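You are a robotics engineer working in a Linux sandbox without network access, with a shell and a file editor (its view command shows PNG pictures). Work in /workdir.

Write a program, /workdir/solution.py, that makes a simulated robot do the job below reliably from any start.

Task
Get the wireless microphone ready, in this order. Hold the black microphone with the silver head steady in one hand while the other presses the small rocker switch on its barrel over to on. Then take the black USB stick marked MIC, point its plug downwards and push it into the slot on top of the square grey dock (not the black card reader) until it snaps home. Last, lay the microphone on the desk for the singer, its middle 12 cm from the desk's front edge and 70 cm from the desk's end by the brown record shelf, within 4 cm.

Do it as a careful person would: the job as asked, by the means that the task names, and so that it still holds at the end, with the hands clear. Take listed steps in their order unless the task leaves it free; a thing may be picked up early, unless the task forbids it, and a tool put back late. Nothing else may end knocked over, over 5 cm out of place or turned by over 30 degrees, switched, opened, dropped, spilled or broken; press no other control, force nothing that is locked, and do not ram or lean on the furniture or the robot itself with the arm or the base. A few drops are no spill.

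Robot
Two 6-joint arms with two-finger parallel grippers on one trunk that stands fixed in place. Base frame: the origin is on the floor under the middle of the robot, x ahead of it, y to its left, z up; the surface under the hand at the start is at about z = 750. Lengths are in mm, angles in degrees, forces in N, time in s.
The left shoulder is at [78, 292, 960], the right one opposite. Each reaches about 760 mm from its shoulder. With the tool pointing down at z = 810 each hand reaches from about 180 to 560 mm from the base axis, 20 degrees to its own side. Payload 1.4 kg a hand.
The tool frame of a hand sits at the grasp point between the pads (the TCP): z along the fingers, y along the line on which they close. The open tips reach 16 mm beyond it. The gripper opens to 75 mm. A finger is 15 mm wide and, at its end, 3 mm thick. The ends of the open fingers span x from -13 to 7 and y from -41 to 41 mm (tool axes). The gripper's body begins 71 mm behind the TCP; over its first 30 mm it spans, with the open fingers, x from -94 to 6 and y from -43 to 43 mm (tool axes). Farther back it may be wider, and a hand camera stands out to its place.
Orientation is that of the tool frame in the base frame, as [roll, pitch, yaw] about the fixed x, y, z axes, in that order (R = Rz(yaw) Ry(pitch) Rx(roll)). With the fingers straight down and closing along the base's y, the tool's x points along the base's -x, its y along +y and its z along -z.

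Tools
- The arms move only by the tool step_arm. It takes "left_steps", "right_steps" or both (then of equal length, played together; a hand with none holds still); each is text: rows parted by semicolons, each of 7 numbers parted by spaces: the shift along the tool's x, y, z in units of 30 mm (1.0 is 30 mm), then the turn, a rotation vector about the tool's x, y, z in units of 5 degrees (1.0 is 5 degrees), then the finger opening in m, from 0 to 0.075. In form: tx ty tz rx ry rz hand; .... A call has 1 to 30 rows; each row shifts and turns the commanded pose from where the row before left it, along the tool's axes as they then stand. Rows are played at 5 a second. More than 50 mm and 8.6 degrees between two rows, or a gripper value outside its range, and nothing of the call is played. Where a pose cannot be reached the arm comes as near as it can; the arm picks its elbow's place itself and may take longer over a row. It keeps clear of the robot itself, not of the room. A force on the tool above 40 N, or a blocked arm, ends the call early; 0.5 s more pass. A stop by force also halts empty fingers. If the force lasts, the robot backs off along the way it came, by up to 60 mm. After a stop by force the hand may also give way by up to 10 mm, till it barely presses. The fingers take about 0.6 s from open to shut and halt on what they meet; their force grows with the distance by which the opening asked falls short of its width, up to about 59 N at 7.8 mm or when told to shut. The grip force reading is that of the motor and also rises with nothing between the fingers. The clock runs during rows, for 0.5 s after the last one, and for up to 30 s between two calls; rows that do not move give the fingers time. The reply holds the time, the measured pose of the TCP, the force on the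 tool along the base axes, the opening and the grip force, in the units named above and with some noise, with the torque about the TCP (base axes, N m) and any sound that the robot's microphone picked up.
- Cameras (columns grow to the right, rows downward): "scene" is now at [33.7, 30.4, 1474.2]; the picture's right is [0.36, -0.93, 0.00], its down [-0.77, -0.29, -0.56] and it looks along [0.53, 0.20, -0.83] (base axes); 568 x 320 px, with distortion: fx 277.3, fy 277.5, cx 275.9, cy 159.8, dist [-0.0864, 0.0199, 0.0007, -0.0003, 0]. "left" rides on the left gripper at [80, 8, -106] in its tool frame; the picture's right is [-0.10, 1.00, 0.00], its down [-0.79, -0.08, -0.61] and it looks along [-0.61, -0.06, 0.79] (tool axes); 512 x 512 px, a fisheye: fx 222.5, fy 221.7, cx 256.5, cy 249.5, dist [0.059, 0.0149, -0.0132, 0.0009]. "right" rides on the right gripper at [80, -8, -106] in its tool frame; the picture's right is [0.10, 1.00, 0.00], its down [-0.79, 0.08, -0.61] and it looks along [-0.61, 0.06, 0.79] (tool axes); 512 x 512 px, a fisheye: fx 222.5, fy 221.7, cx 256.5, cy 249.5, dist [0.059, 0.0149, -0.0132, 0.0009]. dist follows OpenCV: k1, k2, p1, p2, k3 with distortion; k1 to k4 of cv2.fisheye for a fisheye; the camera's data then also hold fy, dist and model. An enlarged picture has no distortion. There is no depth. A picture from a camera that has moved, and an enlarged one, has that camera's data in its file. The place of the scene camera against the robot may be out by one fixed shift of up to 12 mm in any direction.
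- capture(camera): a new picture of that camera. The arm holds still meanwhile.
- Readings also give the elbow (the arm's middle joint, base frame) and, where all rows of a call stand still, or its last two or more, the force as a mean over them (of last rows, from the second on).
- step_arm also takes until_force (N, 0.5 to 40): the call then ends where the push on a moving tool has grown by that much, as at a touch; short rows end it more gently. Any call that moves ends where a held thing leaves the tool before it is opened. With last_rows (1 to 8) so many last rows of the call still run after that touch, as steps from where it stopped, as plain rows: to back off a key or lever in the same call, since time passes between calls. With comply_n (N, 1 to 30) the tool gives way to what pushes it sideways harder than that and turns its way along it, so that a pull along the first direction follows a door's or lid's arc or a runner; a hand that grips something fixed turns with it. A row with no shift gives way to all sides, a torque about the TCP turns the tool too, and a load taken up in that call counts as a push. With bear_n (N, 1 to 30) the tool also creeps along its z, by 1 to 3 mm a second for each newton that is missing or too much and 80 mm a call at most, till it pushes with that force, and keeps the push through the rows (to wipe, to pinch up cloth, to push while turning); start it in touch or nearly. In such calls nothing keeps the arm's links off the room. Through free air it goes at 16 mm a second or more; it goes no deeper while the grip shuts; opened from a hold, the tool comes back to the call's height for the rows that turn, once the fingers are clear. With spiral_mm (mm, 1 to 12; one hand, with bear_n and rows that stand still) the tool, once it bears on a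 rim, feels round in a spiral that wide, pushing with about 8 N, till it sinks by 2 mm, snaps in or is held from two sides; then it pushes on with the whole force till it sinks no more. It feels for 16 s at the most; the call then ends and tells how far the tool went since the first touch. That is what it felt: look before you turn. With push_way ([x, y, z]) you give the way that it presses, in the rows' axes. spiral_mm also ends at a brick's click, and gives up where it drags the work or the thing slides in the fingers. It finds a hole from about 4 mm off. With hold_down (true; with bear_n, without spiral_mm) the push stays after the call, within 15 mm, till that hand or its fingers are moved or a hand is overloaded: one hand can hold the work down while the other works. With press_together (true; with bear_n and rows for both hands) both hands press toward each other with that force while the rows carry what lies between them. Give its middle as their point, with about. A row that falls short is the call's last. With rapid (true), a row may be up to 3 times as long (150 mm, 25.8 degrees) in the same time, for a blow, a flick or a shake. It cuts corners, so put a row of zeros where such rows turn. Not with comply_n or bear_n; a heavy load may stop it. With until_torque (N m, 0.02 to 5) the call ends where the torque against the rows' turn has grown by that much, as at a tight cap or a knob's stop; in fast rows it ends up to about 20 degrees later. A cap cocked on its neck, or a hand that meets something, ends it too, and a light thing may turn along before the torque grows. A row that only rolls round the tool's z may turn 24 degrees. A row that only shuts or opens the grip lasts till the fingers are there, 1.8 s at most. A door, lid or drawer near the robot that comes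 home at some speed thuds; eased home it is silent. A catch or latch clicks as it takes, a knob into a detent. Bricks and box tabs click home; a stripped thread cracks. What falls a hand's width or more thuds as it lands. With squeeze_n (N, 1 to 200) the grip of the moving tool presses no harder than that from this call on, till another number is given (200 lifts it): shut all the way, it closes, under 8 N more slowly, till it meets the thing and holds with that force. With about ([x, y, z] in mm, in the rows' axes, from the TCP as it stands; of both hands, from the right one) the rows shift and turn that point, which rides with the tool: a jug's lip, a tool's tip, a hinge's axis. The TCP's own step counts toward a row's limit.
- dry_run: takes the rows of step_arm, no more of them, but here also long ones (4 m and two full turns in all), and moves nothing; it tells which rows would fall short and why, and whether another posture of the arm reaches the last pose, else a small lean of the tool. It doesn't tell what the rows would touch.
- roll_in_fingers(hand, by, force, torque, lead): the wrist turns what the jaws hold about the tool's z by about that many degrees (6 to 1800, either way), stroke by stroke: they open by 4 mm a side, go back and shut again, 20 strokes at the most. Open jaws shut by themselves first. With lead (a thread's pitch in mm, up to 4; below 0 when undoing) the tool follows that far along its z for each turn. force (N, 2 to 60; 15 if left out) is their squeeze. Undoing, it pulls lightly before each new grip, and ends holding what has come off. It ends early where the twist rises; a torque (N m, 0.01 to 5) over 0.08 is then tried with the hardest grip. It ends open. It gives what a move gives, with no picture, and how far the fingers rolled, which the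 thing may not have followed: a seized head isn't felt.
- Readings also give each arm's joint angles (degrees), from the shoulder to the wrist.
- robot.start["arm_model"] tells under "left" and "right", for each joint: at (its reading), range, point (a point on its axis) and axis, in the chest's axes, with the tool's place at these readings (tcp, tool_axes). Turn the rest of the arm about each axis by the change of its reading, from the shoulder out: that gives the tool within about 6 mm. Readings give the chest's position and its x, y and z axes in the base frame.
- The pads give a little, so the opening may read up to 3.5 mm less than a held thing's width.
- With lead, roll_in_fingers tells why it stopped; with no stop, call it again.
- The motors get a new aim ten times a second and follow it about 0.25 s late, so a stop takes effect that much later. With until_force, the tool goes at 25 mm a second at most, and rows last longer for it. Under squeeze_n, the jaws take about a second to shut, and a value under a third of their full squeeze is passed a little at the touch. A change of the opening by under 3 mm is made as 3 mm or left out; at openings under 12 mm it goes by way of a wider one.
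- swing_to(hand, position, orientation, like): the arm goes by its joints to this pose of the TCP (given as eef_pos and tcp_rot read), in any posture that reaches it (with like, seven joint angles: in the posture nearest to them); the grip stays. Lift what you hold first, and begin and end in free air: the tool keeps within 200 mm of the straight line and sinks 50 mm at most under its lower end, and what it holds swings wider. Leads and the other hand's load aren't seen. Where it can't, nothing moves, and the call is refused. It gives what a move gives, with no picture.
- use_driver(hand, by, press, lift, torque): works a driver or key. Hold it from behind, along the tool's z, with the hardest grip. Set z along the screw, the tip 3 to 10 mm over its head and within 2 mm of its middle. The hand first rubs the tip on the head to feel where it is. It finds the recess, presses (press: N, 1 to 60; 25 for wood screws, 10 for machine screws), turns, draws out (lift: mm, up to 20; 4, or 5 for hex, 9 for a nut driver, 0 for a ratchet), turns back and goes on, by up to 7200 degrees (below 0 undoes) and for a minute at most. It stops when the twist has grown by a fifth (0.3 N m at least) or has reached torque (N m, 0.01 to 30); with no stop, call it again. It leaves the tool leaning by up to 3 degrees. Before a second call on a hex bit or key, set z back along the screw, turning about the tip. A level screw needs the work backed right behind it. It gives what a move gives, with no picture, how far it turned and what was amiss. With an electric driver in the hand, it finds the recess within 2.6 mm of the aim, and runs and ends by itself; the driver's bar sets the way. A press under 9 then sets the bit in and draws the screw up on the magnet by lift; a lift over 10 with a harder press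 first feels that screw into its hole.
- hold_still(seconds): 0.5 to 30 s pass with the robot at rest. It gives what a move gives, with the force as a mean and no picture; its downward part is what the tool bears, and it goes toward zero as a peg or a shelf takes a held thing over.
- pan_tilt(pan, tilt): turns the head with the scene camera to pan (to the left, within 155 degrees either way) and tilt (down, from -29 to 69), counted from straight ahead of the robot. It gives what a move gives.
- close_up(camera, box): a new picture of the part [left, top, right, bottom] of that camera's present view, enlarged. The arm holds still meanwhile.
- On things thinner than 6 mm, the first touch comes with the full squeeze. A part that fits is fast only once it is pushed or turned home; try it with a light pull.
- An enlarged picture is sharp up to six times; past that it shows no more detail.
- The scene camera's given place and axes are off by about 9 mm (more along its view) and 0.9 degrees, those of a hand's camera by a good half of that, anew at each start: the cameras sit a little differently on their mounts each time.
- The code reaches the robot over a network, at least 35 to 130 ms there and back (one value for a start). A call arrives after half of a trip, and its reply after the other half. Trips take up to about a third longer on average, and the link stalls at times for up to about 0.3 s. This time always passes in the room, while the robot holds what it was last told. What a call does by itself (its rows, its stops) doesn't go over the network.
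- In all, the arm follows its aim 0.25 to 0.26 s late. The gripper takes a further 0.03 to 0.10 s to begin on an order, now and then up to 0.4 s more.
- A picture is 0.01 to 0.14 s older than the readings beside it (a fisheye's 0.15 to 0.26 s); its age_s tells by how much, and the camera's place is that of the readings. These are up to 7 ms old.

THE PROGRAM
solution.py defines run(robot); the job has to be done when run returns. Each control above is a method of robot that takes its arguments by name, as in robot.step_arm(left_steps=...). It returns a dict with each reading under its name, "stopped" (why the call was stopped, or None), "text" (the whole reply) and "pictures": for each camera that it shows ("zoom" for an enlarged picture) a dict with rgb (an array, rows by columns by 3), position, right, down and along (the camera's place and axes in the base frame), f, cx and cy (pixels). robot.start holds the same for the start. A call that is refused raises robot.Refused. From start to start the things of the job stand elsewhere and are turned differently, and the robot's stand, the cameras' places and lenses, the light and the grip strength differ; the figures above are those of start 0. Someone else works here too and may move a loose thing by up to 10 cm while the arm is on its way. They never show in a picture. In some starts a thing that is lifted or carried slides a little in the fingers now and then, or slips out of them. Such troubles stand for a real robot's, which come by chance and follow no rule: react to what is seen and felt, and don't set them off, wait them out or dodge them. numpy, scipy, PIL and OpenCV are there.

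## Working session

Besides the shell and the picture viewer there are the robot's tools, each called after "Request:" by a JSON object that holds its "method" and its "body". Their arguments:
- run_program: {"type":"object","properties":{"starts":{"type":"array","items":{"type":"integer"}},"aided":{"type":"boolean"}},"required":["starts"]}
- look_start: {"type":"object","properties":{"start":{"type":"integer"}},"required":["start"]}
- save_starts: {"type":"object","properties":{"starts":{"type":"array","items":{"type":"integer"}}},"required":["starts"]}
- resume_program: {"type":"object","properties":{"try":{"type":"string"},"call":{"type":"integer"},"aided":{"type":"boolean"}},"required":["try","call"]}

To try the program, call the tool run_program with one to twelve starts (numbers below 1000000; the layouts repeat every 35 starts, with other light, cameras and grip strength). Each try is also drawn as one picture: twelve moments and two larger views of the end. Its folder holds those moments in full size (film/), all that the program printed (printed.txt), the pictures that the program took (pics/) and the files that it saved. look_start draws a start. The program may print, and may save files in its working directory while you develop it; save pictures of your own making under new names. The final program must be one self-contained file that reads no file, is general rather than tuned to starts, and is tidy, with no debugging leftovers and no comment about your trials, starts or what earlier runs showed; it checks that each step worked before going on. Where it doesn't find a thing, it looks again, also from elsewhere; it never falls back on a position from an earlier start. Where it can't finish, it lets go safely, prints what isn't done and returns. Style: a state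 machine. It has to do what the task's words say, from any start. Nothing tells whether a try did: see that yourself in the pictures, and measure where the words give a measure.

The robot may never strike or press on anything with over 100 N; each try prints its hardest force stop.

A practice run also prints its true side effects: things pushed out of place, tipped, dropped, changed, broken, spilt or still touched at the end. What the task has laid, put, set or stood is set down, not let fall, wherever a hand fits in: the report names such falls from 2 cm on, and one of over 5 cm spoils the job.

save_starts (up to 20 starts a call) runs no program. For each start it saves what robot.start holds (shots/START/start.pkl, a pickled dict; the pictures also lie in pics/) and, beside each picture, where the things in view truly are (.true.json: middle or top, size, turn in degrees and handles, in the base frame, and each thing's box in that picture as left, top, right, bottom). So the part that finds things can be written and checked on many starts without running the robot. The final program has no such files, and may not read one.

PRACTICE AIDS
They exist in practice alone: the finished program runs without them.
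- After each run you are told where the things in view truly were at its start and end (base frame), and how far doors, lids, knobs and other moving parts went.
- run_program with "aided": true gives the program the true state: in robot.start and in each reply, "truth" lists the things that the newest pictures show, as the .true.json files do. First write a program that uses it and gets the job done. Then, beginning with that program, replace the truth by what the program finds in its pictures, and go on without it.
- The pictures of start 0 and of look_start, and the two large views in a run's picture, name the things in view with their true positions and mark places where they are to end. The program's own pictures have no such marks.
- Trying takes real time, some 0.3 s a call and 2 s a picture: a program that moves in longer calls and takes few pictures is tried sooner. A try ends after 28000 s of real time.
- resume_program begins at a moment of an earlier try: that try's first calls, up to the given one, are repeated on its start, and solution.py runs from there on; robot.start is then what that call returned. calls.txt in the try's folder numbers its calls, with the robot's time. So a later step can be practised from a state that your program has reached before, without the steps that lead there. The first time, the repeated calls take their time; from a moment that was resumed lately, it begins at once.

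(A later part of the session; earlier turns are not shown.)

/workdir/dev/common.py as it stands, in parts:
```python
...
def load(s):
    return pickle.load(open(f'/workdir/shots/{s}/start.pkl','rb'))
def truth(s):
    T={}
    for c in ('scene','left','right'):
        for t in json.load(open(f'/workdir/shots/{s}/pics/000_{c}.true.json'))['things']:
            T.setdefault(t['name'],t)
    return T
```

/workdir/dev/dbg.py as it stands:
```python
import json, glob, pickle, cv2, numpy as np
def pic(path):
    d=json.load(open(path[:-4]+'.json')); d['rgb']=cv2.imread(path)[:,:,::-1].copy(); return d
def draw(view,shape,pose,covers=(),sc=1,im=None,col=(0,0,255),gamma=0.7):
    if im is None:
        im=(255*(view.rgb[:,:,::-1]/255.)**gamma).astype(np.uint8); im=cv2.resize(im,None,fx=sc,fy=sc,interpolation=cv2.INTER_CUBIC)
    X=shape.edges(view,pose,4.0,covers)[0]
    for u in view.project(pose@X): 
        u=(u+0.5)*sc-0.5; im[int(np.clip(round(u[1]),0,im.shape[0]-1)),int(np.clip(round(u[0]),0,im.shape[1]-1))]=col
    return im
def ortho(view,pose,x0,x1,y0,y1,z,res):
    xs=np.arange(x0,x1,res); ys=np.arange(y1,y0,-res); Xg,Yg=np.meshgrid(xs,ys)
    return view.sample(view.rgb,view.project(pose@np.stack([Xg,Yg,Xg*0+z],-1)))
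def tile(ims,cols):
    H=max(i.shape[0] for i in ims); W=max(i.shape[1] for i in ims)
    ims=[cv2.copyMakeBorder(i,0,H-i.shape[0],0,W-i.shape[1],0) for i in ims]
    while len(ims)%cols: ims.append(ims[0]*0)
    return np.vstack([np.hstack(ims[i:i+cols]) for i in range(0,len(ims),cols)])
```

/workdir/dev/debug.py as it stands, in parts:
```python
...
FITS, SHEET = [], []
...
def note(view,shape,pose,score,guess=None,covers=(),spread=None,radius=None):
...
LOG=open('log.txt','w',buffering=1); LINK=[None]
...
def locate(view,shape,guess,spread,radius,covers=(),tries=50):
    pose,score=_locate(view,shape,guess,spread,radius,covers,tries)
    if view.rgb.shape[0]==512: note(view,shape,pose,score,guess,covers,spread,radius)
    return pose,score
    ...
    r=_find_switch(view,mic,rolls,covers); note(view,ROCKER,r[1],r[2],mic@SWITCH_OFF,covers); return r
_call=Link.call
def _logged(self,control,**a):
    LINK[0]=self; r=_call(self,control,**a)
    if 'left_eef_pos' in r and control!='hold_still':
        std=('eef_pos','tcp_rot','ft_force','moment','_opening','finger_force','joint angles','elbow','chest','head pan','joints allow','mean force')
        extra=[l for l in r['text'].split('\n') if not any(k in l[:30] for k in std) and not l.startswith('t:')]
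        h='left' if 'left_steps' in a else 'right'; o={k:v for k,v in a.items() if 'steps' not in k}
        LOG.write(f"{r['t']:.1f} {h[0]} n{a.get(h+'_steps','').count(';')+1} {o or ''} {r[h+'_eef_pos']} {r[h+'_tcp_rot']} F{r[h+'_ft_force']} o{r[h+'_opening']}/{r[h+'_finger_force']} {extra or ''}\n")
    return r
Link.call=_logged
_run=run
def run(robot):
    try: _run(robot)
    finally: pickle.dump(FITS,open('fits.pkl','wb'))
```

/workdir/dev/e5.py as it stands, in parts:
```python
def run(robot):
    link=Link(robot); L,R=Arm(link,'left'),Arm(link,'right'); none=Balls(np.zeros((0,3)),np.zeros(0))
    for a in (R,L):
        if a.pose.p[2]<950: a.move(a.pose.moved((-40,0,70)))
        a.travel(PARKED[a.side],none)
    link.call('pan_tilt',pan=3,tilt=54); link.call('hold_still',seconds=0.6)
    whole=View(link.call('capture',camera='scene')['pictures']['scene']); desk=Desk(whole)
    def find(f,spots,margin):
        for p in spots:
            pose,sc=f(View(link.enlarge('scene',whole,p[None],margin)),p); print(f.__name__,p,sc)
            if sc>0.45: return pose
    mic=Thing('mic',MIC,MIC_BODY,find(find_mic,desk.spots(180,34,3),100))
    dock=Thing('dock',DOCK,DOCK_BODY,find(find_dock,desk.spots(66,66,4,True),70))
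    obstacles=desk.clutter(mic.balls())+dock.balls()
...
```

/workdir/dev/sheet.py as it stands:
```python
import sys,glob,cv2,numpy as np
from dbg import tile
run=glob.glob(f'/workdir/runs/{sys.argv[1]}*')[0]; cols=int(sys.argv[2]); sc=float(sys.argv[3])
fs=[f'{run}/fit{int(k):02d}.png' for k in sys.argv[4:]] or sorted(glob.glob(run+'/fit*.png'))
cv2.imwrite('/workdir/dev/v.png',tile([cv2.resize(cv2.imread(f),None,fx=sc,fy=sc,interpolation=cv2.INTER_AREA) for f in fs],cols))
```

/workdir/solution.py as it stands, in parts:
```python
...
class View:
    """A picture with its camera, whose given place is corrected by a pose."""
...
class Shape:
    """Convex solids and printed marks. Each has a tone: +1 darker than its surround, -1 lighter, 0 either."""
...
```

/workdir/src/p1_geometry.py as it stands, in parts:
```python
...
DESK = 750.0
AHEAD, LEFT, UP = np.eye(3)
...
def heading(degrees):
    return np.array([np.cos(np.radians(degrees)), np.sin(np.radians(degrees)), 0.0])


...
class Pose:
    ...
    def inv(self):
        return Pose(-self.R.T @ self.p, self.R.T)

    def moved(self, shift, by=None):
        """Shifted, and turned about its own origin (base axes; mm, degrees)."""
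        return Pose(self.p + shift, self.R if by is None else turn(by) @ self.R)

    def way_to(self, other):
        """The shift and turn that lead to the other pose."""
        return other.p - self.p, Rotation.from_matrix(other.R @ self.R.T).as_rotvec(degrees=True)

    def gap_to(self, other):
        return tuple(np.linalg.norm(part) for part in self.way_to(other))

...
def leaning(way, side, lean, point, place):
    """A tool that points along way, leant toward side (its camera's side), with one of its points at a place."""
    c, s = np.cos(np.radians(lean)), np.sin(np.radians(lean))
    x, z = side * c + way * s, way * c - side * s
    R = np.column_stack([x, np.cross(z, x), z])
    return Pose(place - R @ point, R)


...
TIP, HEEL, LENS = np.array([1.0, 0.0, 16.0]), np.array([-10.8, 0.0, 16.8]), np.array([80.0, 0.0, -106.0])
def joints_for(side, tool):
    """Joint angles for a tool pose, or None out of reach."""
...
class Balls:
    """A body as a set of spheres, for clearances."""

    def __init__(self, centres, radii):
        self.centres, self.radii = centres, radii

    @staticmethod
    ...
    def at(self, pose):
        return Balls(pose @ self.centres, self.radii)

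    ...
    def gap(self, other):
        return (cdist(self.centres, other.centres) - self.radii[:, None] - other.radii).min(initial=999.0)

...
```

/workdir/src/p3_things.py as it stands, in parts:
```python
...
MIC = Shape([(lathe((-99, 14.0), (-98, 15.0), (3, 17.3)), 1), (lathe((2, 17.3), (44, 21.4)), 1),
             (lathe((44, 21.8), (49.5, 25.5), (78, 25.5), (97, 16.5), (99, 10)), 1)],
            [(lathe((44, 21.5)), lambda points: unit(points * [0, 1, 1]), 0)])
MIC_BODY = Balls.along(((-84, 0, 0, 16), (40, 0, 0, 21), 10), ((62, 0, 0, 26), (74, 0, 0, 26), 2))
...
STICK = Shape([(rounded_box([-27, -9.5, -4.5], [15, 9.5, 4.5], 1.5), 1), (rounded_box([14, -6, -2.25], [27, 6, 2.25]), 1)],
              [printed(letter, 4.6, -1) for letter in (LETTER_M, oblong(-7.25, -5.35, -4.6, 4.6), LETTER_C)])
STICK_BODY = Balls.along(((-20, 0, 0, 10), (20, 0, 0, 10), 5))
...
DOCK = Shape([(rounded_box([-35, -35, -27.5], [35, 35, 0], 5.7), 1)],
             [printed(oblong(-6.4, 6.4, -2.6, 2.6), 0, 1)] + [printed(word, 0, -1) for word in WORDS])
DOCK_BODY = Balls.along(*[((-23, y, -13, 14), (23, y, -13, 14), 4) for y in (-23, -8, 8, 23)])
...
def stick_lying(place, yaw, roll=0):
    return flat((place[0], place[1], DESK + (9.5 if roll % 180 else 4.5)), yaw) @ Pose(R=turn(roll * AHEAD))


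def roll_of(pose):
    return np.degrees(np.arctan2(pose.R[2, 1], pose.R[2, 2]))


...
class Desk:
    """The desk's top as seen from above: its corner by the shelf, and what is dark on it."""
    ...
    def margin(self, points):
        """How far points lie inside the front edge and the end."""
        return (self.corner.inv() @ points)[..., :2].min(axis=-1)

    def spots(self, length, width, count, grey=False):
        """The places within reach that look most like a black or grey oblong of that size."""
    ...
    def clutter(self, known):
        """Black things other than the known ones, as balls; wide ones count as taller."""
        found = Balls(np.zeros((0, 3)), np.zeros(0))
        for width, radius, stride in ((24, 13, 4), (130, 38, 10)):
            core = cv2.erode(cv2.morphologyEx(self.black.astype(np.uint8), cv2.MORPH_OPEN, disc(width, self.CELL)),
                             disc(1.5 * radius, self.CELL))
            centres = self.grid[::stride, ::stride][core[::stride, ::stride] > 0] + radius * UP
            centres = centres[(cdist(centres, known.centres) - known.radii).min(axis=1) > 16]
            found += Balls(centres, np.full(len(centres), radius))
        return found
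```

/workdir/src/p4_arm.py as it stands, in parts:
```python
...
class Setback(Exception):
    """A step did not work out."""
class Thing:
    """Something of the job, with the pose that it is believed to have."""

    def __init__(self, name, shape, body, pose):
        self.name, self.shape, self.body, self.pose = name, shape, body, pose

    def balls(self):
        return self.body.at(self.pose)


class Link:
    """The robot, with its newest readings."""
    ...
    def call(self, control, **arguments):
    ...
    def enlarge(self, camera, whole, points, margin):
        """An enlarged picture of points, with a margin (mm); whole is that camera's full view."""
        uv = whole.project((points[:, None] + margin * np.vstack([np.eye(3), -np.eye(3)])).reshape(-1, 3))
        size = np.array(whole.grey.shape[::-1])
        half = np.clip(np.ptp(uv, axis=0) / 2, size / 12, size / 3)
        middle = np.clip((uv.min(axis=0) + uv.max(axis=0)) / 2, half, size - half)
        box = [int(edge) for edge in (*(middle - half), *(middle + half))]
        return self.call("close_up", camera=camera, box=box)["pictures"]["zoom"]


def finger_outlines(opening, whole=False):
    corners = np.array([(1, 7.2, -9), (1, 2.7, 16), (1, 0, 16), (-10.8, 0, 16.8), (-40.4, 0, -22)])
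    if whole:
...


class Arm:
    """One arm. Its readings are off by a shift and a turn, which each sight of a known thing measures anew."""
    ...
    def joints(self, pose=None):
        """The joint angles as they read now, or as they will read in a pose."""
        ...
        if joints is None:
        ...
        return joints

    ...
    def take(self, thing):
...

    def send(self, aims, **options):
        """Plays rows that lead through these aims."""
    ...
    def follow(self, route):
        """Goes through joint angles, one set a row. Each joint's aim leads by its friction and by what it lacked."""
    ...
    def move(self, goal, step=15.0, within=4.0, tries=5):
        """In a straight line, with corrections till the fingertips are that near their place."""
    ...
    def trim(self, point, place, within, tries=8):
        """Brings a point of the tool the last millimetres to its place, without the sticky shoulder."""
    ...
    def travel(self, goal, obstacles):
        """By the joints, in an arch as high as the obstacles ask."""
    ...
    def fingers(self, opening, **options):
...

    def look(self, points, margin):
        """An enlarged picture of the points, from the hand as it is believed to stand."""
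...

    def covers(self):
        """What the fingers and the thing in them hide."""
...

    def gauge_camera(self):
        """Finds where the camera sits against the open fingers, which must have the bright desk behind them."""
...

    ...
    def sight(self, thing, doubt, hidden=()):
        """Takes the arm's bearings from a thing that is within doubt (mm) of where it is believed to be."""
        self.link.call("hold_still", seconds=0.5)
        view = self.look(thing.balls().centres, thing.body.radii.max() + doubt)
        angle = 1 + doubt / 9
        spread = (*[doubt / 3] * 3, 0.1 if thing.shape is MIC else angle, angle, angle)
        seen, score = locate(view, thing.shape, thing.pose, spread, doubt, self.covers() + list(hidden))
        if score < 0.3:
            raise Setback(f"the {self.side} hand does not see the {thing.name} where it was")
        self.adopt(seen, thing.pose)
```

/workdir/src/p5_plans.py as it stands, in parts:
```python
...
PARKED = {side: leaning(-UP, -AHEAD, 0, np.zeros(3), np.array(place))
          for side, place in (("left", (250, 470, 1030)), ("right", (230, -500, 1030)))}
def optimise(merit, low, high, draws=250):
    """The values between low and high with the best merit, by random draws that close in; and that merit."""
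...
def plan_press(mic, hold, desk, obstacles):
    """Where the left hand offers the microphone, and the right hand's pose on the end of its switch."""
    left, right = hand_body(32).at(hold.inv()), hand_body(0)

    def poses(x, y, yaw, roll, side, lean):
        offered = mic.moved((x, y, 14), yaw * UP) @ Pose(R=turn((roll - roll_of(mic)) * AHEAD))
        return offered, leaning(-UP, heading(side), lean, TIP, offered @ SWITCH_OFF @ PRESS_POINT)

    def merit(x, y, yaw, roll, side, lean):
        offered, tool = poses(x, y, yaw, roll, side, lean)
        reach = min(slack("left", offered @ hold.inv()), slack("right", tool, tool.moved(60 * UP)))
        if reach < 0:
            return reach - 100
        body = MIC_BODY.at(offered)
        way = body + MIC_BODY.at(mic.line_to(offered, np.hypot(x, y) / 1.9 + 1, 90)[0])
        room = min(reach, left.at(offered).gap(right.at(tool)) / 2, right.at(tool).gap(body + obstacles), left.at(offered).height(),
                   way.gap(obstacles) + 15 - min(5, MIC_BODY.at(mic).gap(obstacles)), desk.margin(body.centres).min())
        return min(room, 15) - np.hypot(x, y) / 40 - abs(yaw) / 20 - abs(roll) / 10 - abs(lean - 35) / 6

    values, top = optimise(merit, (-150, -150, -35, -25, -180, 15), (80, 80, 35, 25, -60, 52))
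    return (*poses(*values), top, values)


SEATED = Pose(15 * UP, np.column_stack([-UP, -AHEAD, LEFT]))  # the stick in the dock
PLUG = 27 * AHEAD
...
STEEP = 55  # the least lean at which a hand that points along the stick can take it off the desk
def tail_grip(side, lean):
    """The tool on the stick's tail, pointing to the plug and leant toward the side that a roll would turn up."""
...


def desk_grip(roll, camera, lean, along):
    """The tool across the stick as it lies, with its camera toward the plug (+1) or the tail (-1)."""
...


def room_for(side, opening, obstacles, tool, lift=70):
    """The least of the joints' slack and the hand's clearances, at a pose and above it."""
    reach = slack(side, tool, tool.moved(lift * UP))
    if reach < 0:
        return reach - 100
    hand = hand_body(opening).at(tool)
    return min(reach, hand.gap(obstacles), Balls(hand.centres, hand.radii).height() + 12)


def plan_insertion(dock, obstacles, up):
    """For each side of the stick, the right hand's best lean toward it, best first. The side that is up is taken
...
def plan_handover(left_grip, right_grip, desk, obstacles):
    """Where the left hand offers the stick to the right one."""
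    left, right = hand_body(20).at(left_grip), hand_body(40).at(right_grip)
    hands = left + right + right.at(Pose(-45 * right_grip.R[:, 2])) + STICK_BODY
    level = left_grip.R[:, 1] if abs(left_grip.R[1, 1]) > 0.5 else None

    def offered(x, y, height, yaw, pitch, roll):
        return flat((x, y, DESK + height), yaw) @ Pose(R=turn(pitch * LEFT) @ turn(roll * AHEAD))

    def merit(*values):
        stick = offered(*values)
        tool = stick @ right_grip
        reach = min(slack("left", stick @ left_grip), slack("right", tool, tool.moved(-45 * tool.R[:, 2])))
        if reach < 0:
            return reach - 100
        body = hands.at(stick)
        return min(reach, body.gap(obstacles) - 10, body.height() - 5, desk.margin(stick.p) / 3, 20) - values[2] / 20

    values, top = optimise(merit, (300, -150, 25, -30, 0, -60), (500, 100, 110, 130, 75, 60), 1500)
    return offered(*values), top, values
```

```bash
cd /workdir; python3 - <<'E'
p='/workdir/src/p5_plans.py'; s=open(p).read()
s=s.replace('''    level = left_grip.R[:, 1] if abs(left_grip.R[1, 1]) > 0.5 else None
''','')
s=s.replace("Balls(hand.centres, hand.radii).height()","hand.height()")
s=s.replace('''    values, top = optimise(merit, (300, -150, 25, -30, 0, -60), (500, 100, 110, 130, 75, 60), 1500)
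    return offered(*values), top, values''','''    return offered(*optimise(merit, (300, -150, 25, -30, 0, -60), (500, 100, 110, 130, 75, 60), 1500)[0])


def plan_move(stick, side, grip, wanted, desk, obstacles):
    """Where one hand should lay the stick for a wanted (side, grip) to take it; and the room that this leaves."""

    def laid(x, y, yaw):
        return stick_lying((x, y), yaw, round(roll_of(stick) / 90) * 90)

    def merit(*values):
        pose = laid(*values)
        room = min(room_for(side, 40, obstacles, pose @ grip), room_for(wanted[0], 40, obstacles, pose @ wanted[1]),
                   STICK_BODY.at(pose).gap(obstacles) - 20, desk.margin(pose.p) - 50)
        return min(room, 18) - np.dot(stick.gap_to(pose), (1 / 40, 1 / 30))

    values, top = optimise(merit, (*(stick.p[:2] - 200), -180), (*(stick.p[:2] + 200), 180), 800)
    return top, laid(*values)''')
s=s.replace('''    values, top = optimise(merit, (-150, -150, -35, -25, -180, 15), (80, 80, 35, 25, -60, 52))
    return (*poses(*values), top, values)''','''    return poses(*optimise(merit, (-150, -150, -35, -25, -180, 15), (80, 80, 35, 25, -60, 52))[0])''')
open(p,'w').write(s)
p='/workdir/src/p1_geometry.py'; s=open(p).read()
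s=s.replace('''    def __init__(self, centres, radii):
        self.centres, self.radii = centres, radii
''','''    def __init__(self, centres=np.zeros((0, 3)), radii=np.zeros(0)):
        self.centres, self.radii = centres, radii
''')
open(p,'w').write(s)
p='/workdir/src/p3_things.py'; s=open(p).read()
s=s.replace("found = Balls(np.zeros((0, 3)), np.zeros(0))","found = Balls()")
open(p,'w').write(s)
p='/workdir/src/p4_arm.py'; s=open(p).read()
s=s.replace('''    def __init__(self, name, shape, body, pose):
        self.name, self.shape, self.body, self.pose = name, shape, body, pose

    def balls(self):
        return self.body.at(self.pose)
''','''    def __init__(self, name, shape, body):
        self.name, self.shape, self.body, self.pose = name, shape, body, None

    def balls(self):
        return self.body.at(self.pose) if self.pose else Balls()
''')
s+='''
    def gauge_hold(self, doubt):
        """Finds how the thing sits in the fingers."""
        self.link.call("hold_still", seconds=0.5)
        thing = self.thing
        view = self.look(thing.balls().centres, thing.body.radii.max() + doubt)
        seen, score = locate(view, thing.shape, thing.pose, (*[doubt / 2] * 3, *[doubt] * 3), doubt, self.covers()[:2])
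        if score < 0.3:
            raise Setback(f"the {thing.name} is not seen in the {self.side} hand")
        thing.pose = seen
        self.take(thing)
'''
open(p,'w').write(s)
E
cat > src/p6_job.py <<'E'


# ---------------------------------------------------------------- the job

class Job:
    """The state machine: each state is a method that does its step, checks it and names the next state."""

    def __init__(self, robot):
        self.link = Link(robot)
        self.left, self.right = Arm(self.link, "left"), Arm(self.link, "right")
        self.mic = Thing("microphone", MIC, MIC_BODY)
        self.stick = Thing("MIC stick", STICK, STICK_BODY)
        self.dock = Thing("dock", DOCK, DOCK_BODY)
        self.desk = self.whole = self.side = self.lean = None
        self.clutter = Balls()
        self.switched = self.plugged = self.laid = False

    # ---- helpers

    def obstacles(self, *but):
        """All that is in the way, but for these things and arms and what the arms hold."""
        but += tuple(arm.thing for arm in but if isinstance(arm, Arm))
        parts = [part for part in (self.mic, self.stick, self.dock, self.left, self.right) if part not in but]
        return sum((part.balls() for part in parts), self.clutter)

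    def park(self, arm):
        arm.travel(PARKED[arm.side].moved(arm.shift, arm.turn), self.obstacles(arm))

    def find(self, thing, finder, places, margin):
        best = 0.45
        for place in places:
            pose, score = finder(View(self.link.enlarge("scene", self.whole, place[None], margin)), place)
            if score > best:
                thing.pose, best = pose, score
            if best > 0.6:
                break
        if best == 0.45:
            raise Setback(f"the {thing.name} is not in sight")

    def pick(self, arm, thing, grip, opening, widths):
        goal = thing.pose @ grip
        arm.asked_opening = opening
        arm.travel(goal.moved(75 * UP), self.obstacles(arm))
        if arm.lens_shift is None:
            self.link.call("hold_still", seconds=0.5)
            arm.gauge_camera()
        arm.sight(thing, 35)
        arm.move(goal.moved(30 * UP))
        arm.sight(thing, 8)
        arm.move(goal.moved(8 * UP), step=10)
        arm.trim(TIP, goal @ TIP + 7 * UP, 1.5)
        arm.move(goal.moved(-UP), step=4, within=2.5, tries=2)
        arm.fingers(0, squeeze_n=200)
        if not widths[0] < arm.opening < widths[1]:
            raise Setback(f"the {arm.side} hand has missed the {thing.name}")
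        arm.take(thing)

    def set_down(self, arm, pose, opening):
        goal = pose @ arm.hold.inv()
        arm.move(goal.moved(12 * UP), step=12)
        arm.move(goal.moved(-4 * UP), step=4, within=6, tries=2)
        arm.thing.pose, arm.thing = pose, None
        arm.fingers(opening)
        arm.lead[:] = 0
        arm.move(arm.pose.moved(70 * UP), within=15)

    # ---- states

    def clear_hands(self):
        for arm in (self.right, self.left):
            if arm.pose.p[2] < DESK + 200:
                arm.move(arm.pose.moved((-30, 0, 70)), within=20)
            self.park(arm)
        return self.survey

    def survey(self):
        self.link.call("pan_tilt", pan=3, tilt=54)
        self.link.call("hold_still", seconds=0.6)
        self.whole = View(self.link.call("capture", camera="scene")["pictures"]["scene"])
        self.desk = Desk(self.whole)
        self.find(self.mic, find_mic, self.desk.spots(180, 34, 3), 100)
        self.find(self.dock, find_dock, self.desk.spots(66, 66, 5, grey=True), 70)
        self.find(self.stick, find_stick, self.desk.spots(50, 18, 8), 40)
        self.clutter = self.desk.clutter(self.mic.balls() + self.dock.balls() + self.stick.balls())
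        return self.take_stick

    def take_stick(self):
        stick, obstacles = self.stick, self.obstacles(self.stick, self.left, self.right)
        up = round(roll_of(stick.pose) / 90) * 90
        up = 180 if up == -180 else up
        widths = (4, 12) if up % 180 else (14, 22)
        _, self.side, self.lean = plan_insertion(self.dock.pose, obstacles, up)[0]
        taker, grip = (self.right, desk_grip(up, 1, STEEP - 90, -5)) if self.side == up else (self.left, desk_grip(up, -1, 5, 4))
        if room_for(taker.side, 40, obstacles, stick.pose @ grip) > 8:
            self.pick(taker, stick, grip, 40, widths)
            taker.move(taker.pose.moved(30 * UP), step=10, within=8)
            return self.insert_stick if taker is self.right else self.hand_over
        moves = []
        for arm in (self.left, self.right):
            for camera in (-1, 1):
                room, hold = max(((room_for(arm.side, 40, obstacles, stick.pose @ hold) - lean / 9, hold) for lean in (0, 15, 30)
                                  for hold in [desk_grip(up, camera, lean, -6)]), key=lambda item: item[0])
                if room > 0:
                    merit, pose = plan_move(stick.pose, arm.side, hold, (taker.side, grip), self.desk, obstacles)
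                    moves.append((min(room, merit), arm, hold, pose))
        if not moves:
            raise Setback("neither hand reaches the MIC stick")
        _, arm, hold, pose = max(moves, key=lambda move: move[0])
        self.pick(arm, stick, hold, 40, widths)
        arm.move(arm.pose.moved(15 * UP), step=8, within=6)
        self.set_down(arm, pose, 40)
        self.park(arm)
        return self.take_stick

    def hand_over(self):
        left, right, stick = self.left, self.right, self.stick
        left.gauge_hold(5)
        grip = tail_grip(self.side, self.lean)
        offered = plan_handover(left.hold.inv(), grip, self.desk, self.obstacles(left, right))
        left.travel(offered @ left.hold.inv(), self.obstacles(left))
        right.asked_opening = 36
        if right.lens_shift is None:
            right.travel(leaning(-UP, heading(-160), 10, TIP, self.desk.corner @ (820, 150, 130)), self.obstacles(right))
            self.link.call("hold_still", seconds=0.5)
            right.gauge_camera()
        goal = stick.pose @ grip
        right.travel(goal.moved(-60 * goal.R[:, 2]), self.obstacles(right))
        for doubt, back in ((35, 30), (8, 0)):
            self.link.call("hold_still", seconds=0.5)
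            note(left.look(np.array([stick.pose.p, right.pose @ TIP]), 35), Shape([(p, 1) for p in finger_outlines(right.opening)]), right.pose, 0)
            right.sight(stick, doubt, left.covers()[:2])
            right.move(goal.moved(-back * goal.R[:, 2]), step=8, within=2.5)
        note(left.look(np.array([stick.pose.p, right.pose @ TIP]), 35), Shape([(p, 1) for p in finger_outlines(right.opening)]), right.pose, 0)
        right.fingers(0, squeeze_n=200)
        left.thing = None
        left.fingers(40)
        right.take(stick)
        left.move(left.pose.moved(-60 * left.pose.R[:, 2]), within=15)
        self.park(left)
        return self.insert_stick

    def insert_stick(self):
        right, stick, dock = self.right, self.stick, self.dock
        right.gauge_hold(6)
        goal = dock.pose @ SEATED @ right.hold.inv()
        axis = dock.pose.R[:, 2]
        right.travel(goal.moved(75 * axis), self.obstacles(right))
        for doubt, height in ((35, 40), (8, 22), (3, 18)):
            right.sight(dock, doubt)
            right.gauge_hold(2)
            goal = dock.pose @ SEATED @ right.hold.inv()
            right.move(goal.moved(height * axis), step=8, within=2.5)
        return self.push

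    def push(self):
        return None


def run(robot):
    job = Job(robot)
    state = job.clear_hands
    while state:
        state = state()
E
python3 - <<'E'
p='/workdir/dev/debug.py'; s=open(p).read()
a=s.index("_call=Link.call")
s=s[:a]+'''_call=Link.call
def _logged(self,control,**a):
    LINK[0]=self; r=_call(self,control,**a); self.count=getattr(self,'count',0)+1
    if 'truth' in r: self.truth={**getattr(self,'truth',{}),**{t['name']:t for t in r['truth']}}
    if 'left_eef_pos' in r and control!='hold_still':
        std=('eef_pos','tcp_rot','ft_force','moment','_opening','finger_force','joint angles','elbow','chest','head pan','joints allow','mean force')
        extra=[l for l in r['text'].split('\\n') if not any(k in l[:30] for k in std) and not l.startswith('t:')]
        h='left' if 'left_steps' in a else 'right'; o={k:v for k,v in a.items() if 'steps' not in k}
        LOG.write(f"{self.count} {r['t']:.1f} {h[0]} n{a.get(h+'_steps','').count(';')+1} {o or ''} {r[h+'_eef_pos']} {r[h+'_tcp_rot']} F{r[h+'_ft_force']} o{r[h+'_opening']}/{r[h+'_finger_force']} {extra or ''}\\n")
    return r
Link.call=_logged
def say(*a): LOG.write('# '+' '.join(str(x) for x in a)+'\\n')
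_G=globals(); SNAPS=[0]
class _P(pickle.Pickler):
    def persistent_id(self,o):
        if o is self.robot: return 'robot'
        if isinstance(o,(type,Shape,Balls)):
            for k,v in _G.items():
                if v is o and k[0]!='_' and k not in('Rotation',): return k
class _U(pickle.Unpickler):
    def persistent_load(self,k): return self.robot if k=='robot' else _G[k]
def _wrap(name):
    f=getattr(Job,name)
    def g(self):
        if not (RESUME and SNAPS[0]==0):
            with open(f'snap{SNAPS[0]}.pkl','wb') as fh: p=_P(fh); p.robot=self.link.robot; p.dump((self,name))
        LOG.write(f'== snap {SNAPS[0]} {name} call {getattr(self.link,"count",0)} t {self.link.readings["t"]}\\n'); SNAPS[0]+=1
        try: return f(self)
        except Setback as e: LOG.write(f'!! {name}: {e}\\n'); raise
    g.__name__=name; setattr(Job,name,g)
RESUME=globals().get('RESUME')
if 'Job' in _G:
    _names=[n for n in Job.__dict__ if n[0]!='_']
    for _n in _names[_names.index('clear_hands'):]: _wrap(_n)
    if RESUME:
        def _init(self,robot):
            with open(RESUME,'rb') as fh: u=_U(fh); u.robot=robot; job,name=u.load()
            self.__dict__.update(job.__dict__); self.link.readings=robot.start if 'left_eef_pos' in robot.start else self.link.readings; LINK[0]=self.link
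            self.clear_hands=lambda: (self.__dict__.pop('clear_hands'),getattr(self,globals().get('GOTO') or name))[1]
        Job.__init__=_init
_run=run
def run(robot):
    try: _run(robot)
    finally: pickle.dump(FITS,open('fits.pkl','wb'))
'''
open(p,'w').write(s)
E
cat > dev/build.sh <<'E'
#!/bin/bash
# build.sh [experiment.py] -> solution.py with debug hooks;  build.sh final -> tidy program; build.sh resume RUN N [experiment.py]
cd /workdir
if [ "$1" = final ]; then cat src/p*.py > solution.py
elif [ "$1" = resume ]; then R=$(ls -d /workdir/runs/$2*|head -1); (cat src/p*.py ${4:+dev/$4}; echo "RESUME='$R/snap$3.pkl'"; cat dev/debug.py) > solution.py; basename $R; grep "== snap $3 " $R/log.txt
else cat src/p*.py ${1:+dev/$1} dev/debug.py > solution.py; fi
python3 -m py_compile solution.py
E
dev/build.sh
```

```text
(no output)
```

Request:
{"method": "run_program", "body": {"starts": [0], "aided": true}}

```text
start 0: the program ran to its end; ended at 66 s after 44 calls; force stops 0; side effects: receiver is still touched; picture: runs/016_start0/film.png
truly, at the start (base frame, mm): wireless microphone middle [557.0, 137.0, 772.0], turned -135.0 degrees; microphone switch middle [552.0, 159.0, 787.0], turned to -10.0 degrees (shut -10.0, open 10.0); usb dock middle [638.0, -63.0, 766.0], turned 92.0 degrees; desk front top [173.0, -315.0, 750.0], turned -135.0 degrees; pitch wheel middle [417.0, -368.0, 790.0], turned to -0.0 degrees (shut -40.0, open 40.0); modulation wheel middle [396.0, -389.0, 790.0], turned to -0.0 degrees (shut 0.0, open 80.0); volume slider middle [374.0, -412.0, 813.0], slid to 22.0 (shut 0.0, open 44.0); octave down button middle [461.0, -409.0, 807.0], slid to -0.0 (shut 0.0, open 2.0); octave up button middle [440.0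, -431.0, 807.0], slid to -0.0 (shut 0.0, open 2.0); first octave c key middle [358.0, -442.0, 799.0], turned to -0.0 degrees (shut 0.0, open 3.0); midi keyboard power switch middle [418.0, -454.0, 808.0], turned to 10.0 degrees (shut -10.0, open 10.0); first octave d key middle [341.0, -462.0, 799.0], turned to -0.0 degrees (shut 0.0, open 3.0); first octave c sharp key middle [373.0, -473.0, 804.0], turned to -0.0 degrees (shut 0.0, open 3.0); first octave e key middle [322.0, -480.0, 799.0], turned to -0.0 degrees (shut 0.0, open 3.0); first octave d sharp key middle [353.0, -494.0, 804.0], turned to -0.0 degrees (shut 0.0, open 3.0); first octave f key middle [307.0, -493.0, 799.0], turned to -0.0 degrees (shut 0.0, open 3.0)
truly, at the end (base frame, mm): wireless microphone middle [557.0, 137.0, 772.0], turned -135.0 degrees; usb dock middle [638.0, -63.0, 766.0], turned 92.0 degrees; desk front top [173.0, -315.0, 750.0], turned -135.0 degrees; microphone receiver middle [640.0, -65.0, 812.0], turned 92.0 degrees; reader cord middle [622.0, -37.0, 755.0]; card reader middle [658.0, 50.0, 763.0], turned -136.0 degrees; usb stick middle [580.0, -204.0, 754.0], turned -65.0 degrees; usb stick middle [620.0, -224.0, 754.0], turned -57.0 degrees; memory card middle [811.0, 25.0, 751.0], turned -125.0 degrees; usb stick middle [617.0, -270.0, 754.0], turned -35.0 degrees; usb stick middle [597.0, -316.0, 754.0], turned -73.0 degrees; memory card middle [852.0, 51.0, 751.0], turned -150.0 degrees; tape eject key middle [854.0, -212.0, 792.0], slid to -0.0 (shut 0.0, open 2.0); tape stop key middle [874.0, -192.0, 792.0], slid to -0.0 (shut 0.0, open 2.0); tape forward key middle [894.0, -173.0, 792.0], slid to -0.0 (shut 0.0, open 2.0); tape play key middle [914.0,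 -153.0, 792.0], slid to -0.0 (shut 0.0, open 2.0)
truly, parts that move: microphone switch turns from -10 (shut) to 10 (open) degrees: -10 at the start, -10 to -10 on the way, -10 at the end; pitch wheel turns from -40 (shut) to 40 (open) degrees: -0 at the start, -0 to -0 on the way, -0 at the end; modulation wheel turns from 0 (shut) to 80 (open) degrees: -0 at the start, -0 to -0 on the way, -0 at the end; volume slider slides from 0 (shut) to 44 (open) mm: 22 at the start, 22 to 22 on the way, 22 at the end; octave down button slides from 0 (shut) to 2 (open) mm: -0 at the start, -0 to -0 on the way, -0 at the end; octave up button slides from 0 (shut) to 2 (open) mm: -0 at the start, -0 to -0 on the way, -0 at the end; first octave c key turns from 0 (shut) to 3 (open) degrees: -0 at the start, -0 to -0 on the way, -0 at the end; midi keyboard power switch turns from -10 (shut) to 10 (open) degrees: 10 at the start, 10 to 10 on the way, 10 at the end
```

```bash
cd /workdir; cut -c1-150 runs/016_start0/log.txt; cd dev; python3 sheet.py 016 4 0.66
```

```text
== snap 0 clear_hands call 0 t 0.0
1 2.4 r n8  [367.2, -300.6, 954.5] [179.7, 0.0, 179.9] F[1.1, 0.3, -1.9] o75.0/0.1 
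2 5.7 r n14  [228.9, -500.2, 1033.3] [-179.5, 0.2, -180.0] F[2.4, -0.7, 1.1] o75.0/0.1 
3 9.3 l n15  [250.1, 470.8, 1027.3] [179.7, -0.2, -179.9] F[-0.8, -1.7, 0.4] o75.0/0.0 
== snap 1 survey call 3 t 9.3
4 10.6 r n1 {'pan': 3, 'tilt': 54} [228.8, -500.2, 1033.4] [-179.5, 0.2, -180.0] F[1.3, -0.9, 0.3] o75.0/0.1 
   fit 0 rocker 0.48 [13.3 -0.  -5.7] [-12.9  50.   -6.6]
== snap 2 take_stick call 9 t 11.8
10 24.0 r n25  [435.3, 9.0, 844.9] [-179.7, -34.7, -45.9] F[-3.3, -5.9, 0.5] o40.0/0.0 
   fit 1 other 0.31 [-12.7  -3.2  -1.7] [0.  0.  0.1]
   fit 2 stick 0.85 [-9.4 19.4 -4. ] [-2.3  0.4  2.6]
15 29.2 r n6  [428.0, 29.5, 796.1] [177.5, -36.1, -42.1] F[-3.2, -5.6, 0.2] o40.0/0.0 
   fit 3 stick 0.92 [ 1.1 -1.3 -0. ] [-0.5 -0.8 -0. ]
18 32.6 r n5  [428.0, 27.8, 768.8] [177.8, -37.2, -42.3] F[-1.3, -3.5, 0.2] o40.0/0.1 
19 33.8 r n3  [430.9, 33.1, 775.3] [178.5, -37.1, -42.3] F[-3.9, -6.5, 1.8] o40.0/0.0 
20 35.0 r n3  [430.7, 32.9, 775.7] [178.4, -37.1, -42.2] F[0.6, -1.4, -0.8] o40.0/0.0 
21 36.2 r n3  [429.4, 31.6, 773.7] [177.9, -37.1, -41.9] F[2.1, 3.8, -1.2] o40.0/0.0 
22 37.7 r n5  [429.5, 32.6, 767.7] [178.4, -37.3, -42.4] F[0.1, -2.4, 1.3] o40.0/0.1 
23 38.9 r n3  [429.5, 30.7, 765.5] [178.3, -37.9, -42.3] F[-3.9, -5.9, 1.5] o40.0/0.1 
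24 40.7 r n5 {'squeeze_n': 200} [429.4, 30.3, 765.4] [178.2, -37.8, -42.3] F[-2.9, -5.0, 2.1] o17.9/58.6 
25 42.4 r n6  [429.6, 32.3, 795.2] [179.0, -37.6, -43.0] F[2.7, 5.9, -1.4] o17.9/59.2 
== snap 3 insert_stick call 25 t 42.4
   fit 4 stick 0.92 [ 0.6 -5.7 -0.3] [0.5 1.2 1.1]
28 49.3 r n22  [622.9, -70.0, 881.5] [-176.7, 49.6, -175.0] F[5.5, 3.4, -0.1] o17.9/59.0 
   fit 5 dock 0.90 [8.8 7.5 2.9] [2.3 2.3 0.5]
   fit 6 stick 0.91 [0.3 0.8 0.5] [ 0.2 -0.1 -0.5]
33 55.1 r n6  [633.0, -67.2, 851.8] [-179.9, 47.2, -176.4] F[-3.2, -1.4, -1.0] o17.9/59.0 
34 56.2 r n3  [634.4, -69.0, 852.6] [179.9, 47.3, -176.8] F[-2.7, -0.4, 0.3] o17.9/59.4 
   fit 7 dock 0.90 [-1.7  0.5  0.6] [ 0.5 -0.6  0.1]
   fit 8 stick 0.93 [-0.2 -0.1 -0.1] [ 0.1  0.1 -0.2]
39 61.6 r n5  [633.1, -69.3, 837.7] [178.7, 48.0, -177.4] F[-0.7, 0.2, 1.3] o17.9/59.1 
   fit 9 dock 0.90 [-0.2 -0.  -0.2] [-0.  -0.1  0. ]
   fit 10 stick 0.94 [ 0.  -0.4 -0.4] [ 0.1 -0.1  0.1]
44 66.5 r n3  [631.3, -69.2, 831.5] [179.2, 48.0, -176.8] F[1.0, 0.5, 1.5] o17.9/58.7 
== snap 4 push call 44 t 66.5
```

View /workdir/dev/v.png

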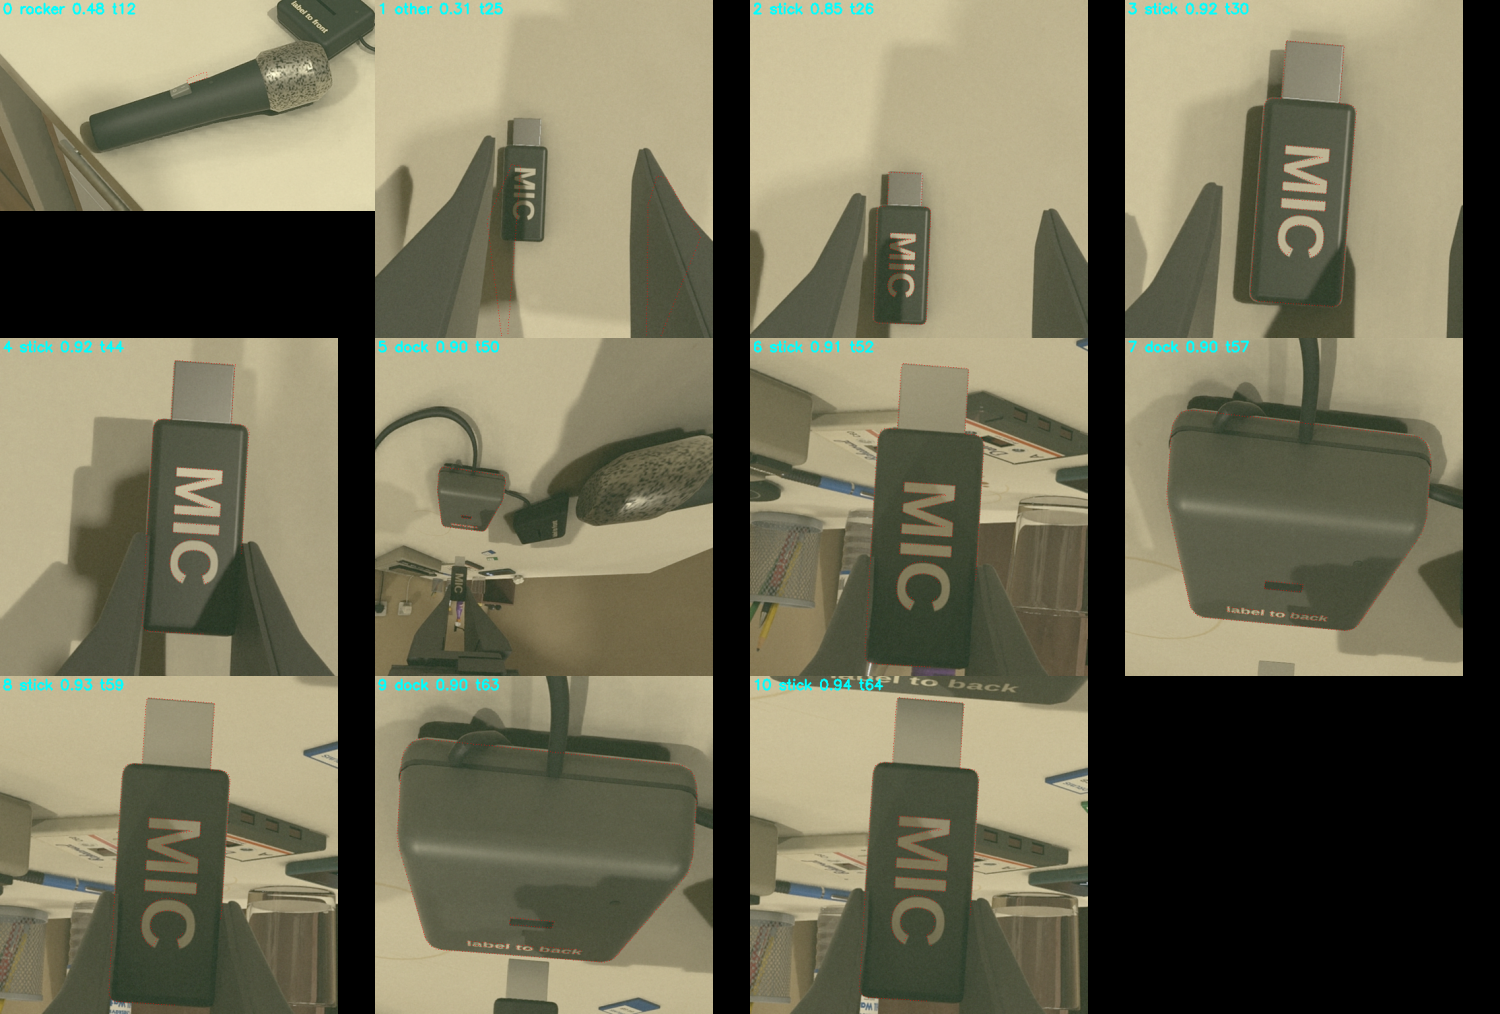

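```bash
cd /workdir; cat > dev/e8.py <<'E'

def push(self):
    R,stick,dock=self.right,self.stick,self.dock; axis=dock.pose.R[:,2]; link=self.link
    def rep(tag):
        r=link.readings; rel=dock.pose.inv()@stick.pose
        say(tag,'plug',rel@PLUG,'turn',SEATED.way_to(rel)[1],'F',r['right_ft_force'],r['right_moment'],'aim-q',np.round(joints_for('right',R.aim)-R.joints(),2).tolist())
        DATA.append((R.joints(),joints_for('right',R.aim),r['right_ft_force'],r['right_moment']))
    def view():
        link.call('hold_still',seconds=0.5); v=R.look(dock.pose@np.array([[0,0,0],[0,0,30.]]),22); note(v,STICK,stick.pose,0); link.call('capture',camera='right')
        say([(link.truth[k]['centre'],link.truth[k]['yaw']) for k in('usb dock','microphone receiver')])
    DATA=[]
    rep('start'); R.trim(R.hold@PLUG,dock.pose@(0,0,3),0.5); rep('trim'); view()
    R.trim(R.hold@PLUG,dock.pose@(0,0,1),0.5); rep('trim')
    q=R.joints(); goal=R.pose
    for k in range(1,8):
        R.follow([R.joints(goal.moved(-2*k*axis))]); rep(k)
        if k in(2,7): view()
    try:
        R.send([R.aim]*10,bear_n=15,push_way=[float(x) for x in -axis@R.pose.R]); rep('bear'); view()
    except Setback as e: say(e)
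    pickle.dump(DATA,open('data.pkl','wb'))
Job.push=push
E
dev/build.sh resume 016 4 e8.py
```

```text
016_start0
== snap 4 push call 44 t 66.5
```

Request:
{"method": "resume_program", "body": {"try": "016_start0", "call": 44, "aided": true}}

```text
start 0: the program ran to its end; ended at 94 s after 30 calls; force stops 0; side effects: receiver is still touched; picture: runs/017_start0/film.png
truly, at the start (base frame, mm): wireless microphone middle [557.0, 137.0, 772.0], turned -135.0 degrees; microphone switch middle [552.0, 159.0, 787.0], turned to -10.0 degrees (shut -10.0, open 10.0); usb dock middle [638.0, -63.0, 766.0], turned 92.0 degrees; desk front top [173.0, -315.0, 750.0], turned -135.0 degrees; pitch wheel middle [417.0, -368.0, 790.0], turned to -0.0 degrees (shut -40.0, open 40.0); modulation wheel middle [396.0, -389.0, 790.0], turned to -0.0 degrees (shut 0.0, open 80.0); volume slider middle [374.0, -412.0, 813.0], slid to 22.0 (shut 0.0, open 44.0); octave down button middle [461.0, -409.0, 807.0], slid to -0.0 (shut 0.0, open 2.0); octave up button middle [440.0, -431.0, 807.0], slid to -0.0 (shut 0.0, open 2.0); first octave c key middle [358.0, -442.0, 799.0], turned to -0.0 degrees (shut 0.0, open 3.0); midi keyboard power switch middle [418.0, -454.0, 808.0], turned to 10.0 degrees (shut -10.0, open 10.0); first octave d key middle [341.0, -462.0, 799.0], turned to -0.0 degrees (shut 0.0, open 3.0); first octave c sharp key middle [373.0, -473.0, 804.0], turned to -0.0 degrees (shut 0.0, open 3.0); first octave e key middle [322.0, -480.0, 799.0], turned to -0.0 degrees (shut 0.0, open 3.0); first octave d sharp key middle [353.0, -494.0, 804.0], turned to -0.0 degrees (shut 0.0, open 3.0); first octave f key middle [307.0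, -493.0, 799.0], turned to -0.0 degrees (shut 0.0, open 3.0)
truly, at the end (base frame, mm): wireless microphone middle [557.0, 137.0, 772.0], turned -135.0 degrees; usb dock middle [663.0, -58.0, 766.0], turned 105.0 degrees; desk front top [173.0, -315.0, 750.0], turned -135.0 degrees; microphone receiver middle [666.0, -57.0, 807.0], turned 91.0 degrees; reader cord middle [633.0, -36.0, 754.0]; card reader middle [658.0, 50.0, 763.0], turned -136.0 degrees; usb stick middle [580.0, -204.0, 754.0], turned -65.0 degrees; usb stick middle [620.0, -224.0, 754.0], turned -57.0 degrees; memory card middle [811.0, 25.0, 751.0], turned -125.0 degrees; usb stick middle [617.0, -270.0, 754.0], turned -35.0 degrees; memory card middle [852.0, 51.0, 751.0], turned -150.0 degrees; tape eject key middle [854.0, -212.0, 792.0], slid to -0.0 (shut 0.0, open 2.0); tape stop key middle [874.0, -192.0, 792.0], slid to -0.0 (shut 0.0, open 2.0); tape forward key middle [894.0, -173.0, 792.0], slid to -0.0 (shut 0.0, open 2.0); usb stick middle [597.0, -316.0, 754.0], turned -73.0 degrees; tape play key middle [914.0, -153.0, 792.0], slid to -0.0 (shut 0.0, open 2.0)
truly, parts that move: microphone switch turns from -10 (shut) to 10 (open) degrees: -10 at the start, -10 to -10 on the way, -10 at the end; pitch wheel turns from -40 (shut) to 40 (open) degrees: -0 at the start, -0 to -0 on the way, -0 at the end; modulation wheel turns from 0 (shut) to 80 (open) degrees: -0 at the start, -0 to -0 on the way, -0 at the end; volume slider slides from 0 (shut) to 44 (open) mm: 22 at the start, 22 to 22 on the way, 22 at the end; octave down button slides from 0 (shut) to 2 (open) mm: -0 at the start, -0 to -0 on the way, -0 at the end; octave up button slides from 0 (shut) to 2 (open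) mm: -0 at the start, -0 to -0 on the way, -0 at the end; first octave c key turns from 0 (shut) to 3 (open) degrees: -0 at the start, -0 to -0 on the way, -0 at the end; midi keyboard power switch turns from -10 (shut) to 10 (open) degrees: 10 at the start, 10 to 10 on the way, 10 at the end
```

```bash
cd /workdir; grep -E '^#|bear' runs/017_start0/log.txt | cut -c1-260; cd dev; python3 sheet.py 017 4 0.66
```

```text
# start plug [-0.1  0.1  5. ] turn [-0.   0.   0.3] F [0.5, 0.0, 1.7] [0.06, 0.07, 0.0] aim-q [0.07, 0.84, -0.26, -0.01, -0.38, -0.01]
# trim plug [ 0.4 -0.1  2.5] turn [-0.3 -0.3  0.3] F [2.0, -0.2, 0.3] [-0.02, 0.07, 0.02] aim-q [0.01, -0.07, -0.52, -0.23, 0.06, -0.01]
# [([638.0, -63.0, 766.0], 92.0), ([640.0, -65.0, 809.0], 92.0)]
# trim plug [-0.6 -0.3  1.1] turn [-0.4 -0.4  0.2] F [-0.4, -0.4, -0.2] [-0.01, -0.01, -0.03] aim-q [-0.14, 0.04, -0.51, -0.0, 0.11, 0.01]
# 1 plug [-0.4 -1.4  1.7] turn [-0.6 -0.5  0.3] F [1.7, 0.8, 0.6] [-0.04, 0.02, -0.03] aim-q [-0.1, 0.13, 0.24, -0.53, -0.07, 0.12]
# 2 plug [ 1.1 -2.   0.5] turn [-0.9 -0.6  0.5] F [-1.1, -0.3, 1.3] [-0.04, 0.01, 0.0] aim-q [0.04, 0.94, 0.09, -0.1, -0.32, 0.16]
# [([639.0, -63.0, 766.0], 91.0), ([642.0, -64.0, 808.0], 92.0)]
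# 3 plug [ 0.1 -2.8  0.2] turn [-1.1 -0.7  0.1] F [-2.4, -0.5, 1.5] [0.04, 0.03, -0.02] aim-q [-0.16, 1.08, 0.1, -0.12, 0.0, -0.04]
# 4 plug [ 1.2 -4.7  0.1] turn [-1.7 -0.9  0.3] F [-0.2, 0.0, 2.0] [0.04, 0.04, 0.0] aim-q [-0.13, 1.15, 0.03, 0.48, 0.19, -0.21]
# 5 plug [ 2.1 -4.7  0.3] turn [-1.8 -0.8  0.2] F [-1.4, -1.1, 2.5] [-0.04, 0.08, 0.01] aim-q [-0.02, 1.26, 0.27, 0.57, 0.02, -0.28]
# 6 plug [ 1.7 -5.2  0.3] turn [-1.9 -0.9  0.2] F [-0.7, 0.2, 2.9] [-0.01, 0.03, -0.03] aim-q [-0.19, 1.46, 0.31, 0.46, 0.37, -0.26]
# 7 plug [ 2.  -6.2 -0. ] turn [-2.2 -0.9  0.2] F [-1.6, -0.9, 4.0] [-0.01, 0.12, -0.03] aim-q [-0.2, 1.54, 0.32, 0.67, 0.43, -0.24]
# [([640.0, -63.0, 766.0], 91.0), ([645.0, -63.0, 807.0], 92.0)]
71 92.9 r n10 {'bear_n': 15, 'push_way': [0.8201959081420139, -0.029278554188923722, 0.5713330364434593]} [653.0, -62.1, 821.1] [174.0, 56.5, 178.2] F[-4.0, -1.3, 9.6] o17.9/58.6 
# bear plug [  8.8 -29.1  -0.9] turn [-8.7 -2.8 -0.4] F [-4.0, -1.3, 9.6] [-0.07, 0.08, -0.05] aim-q [-0.27, -0.36, -1.84, 11.49, 1.49, -0.18]
# [([663.0, -58.0, 766.0], 105.0), ([666.0, -57.0, 807.0], 91.0)]
```

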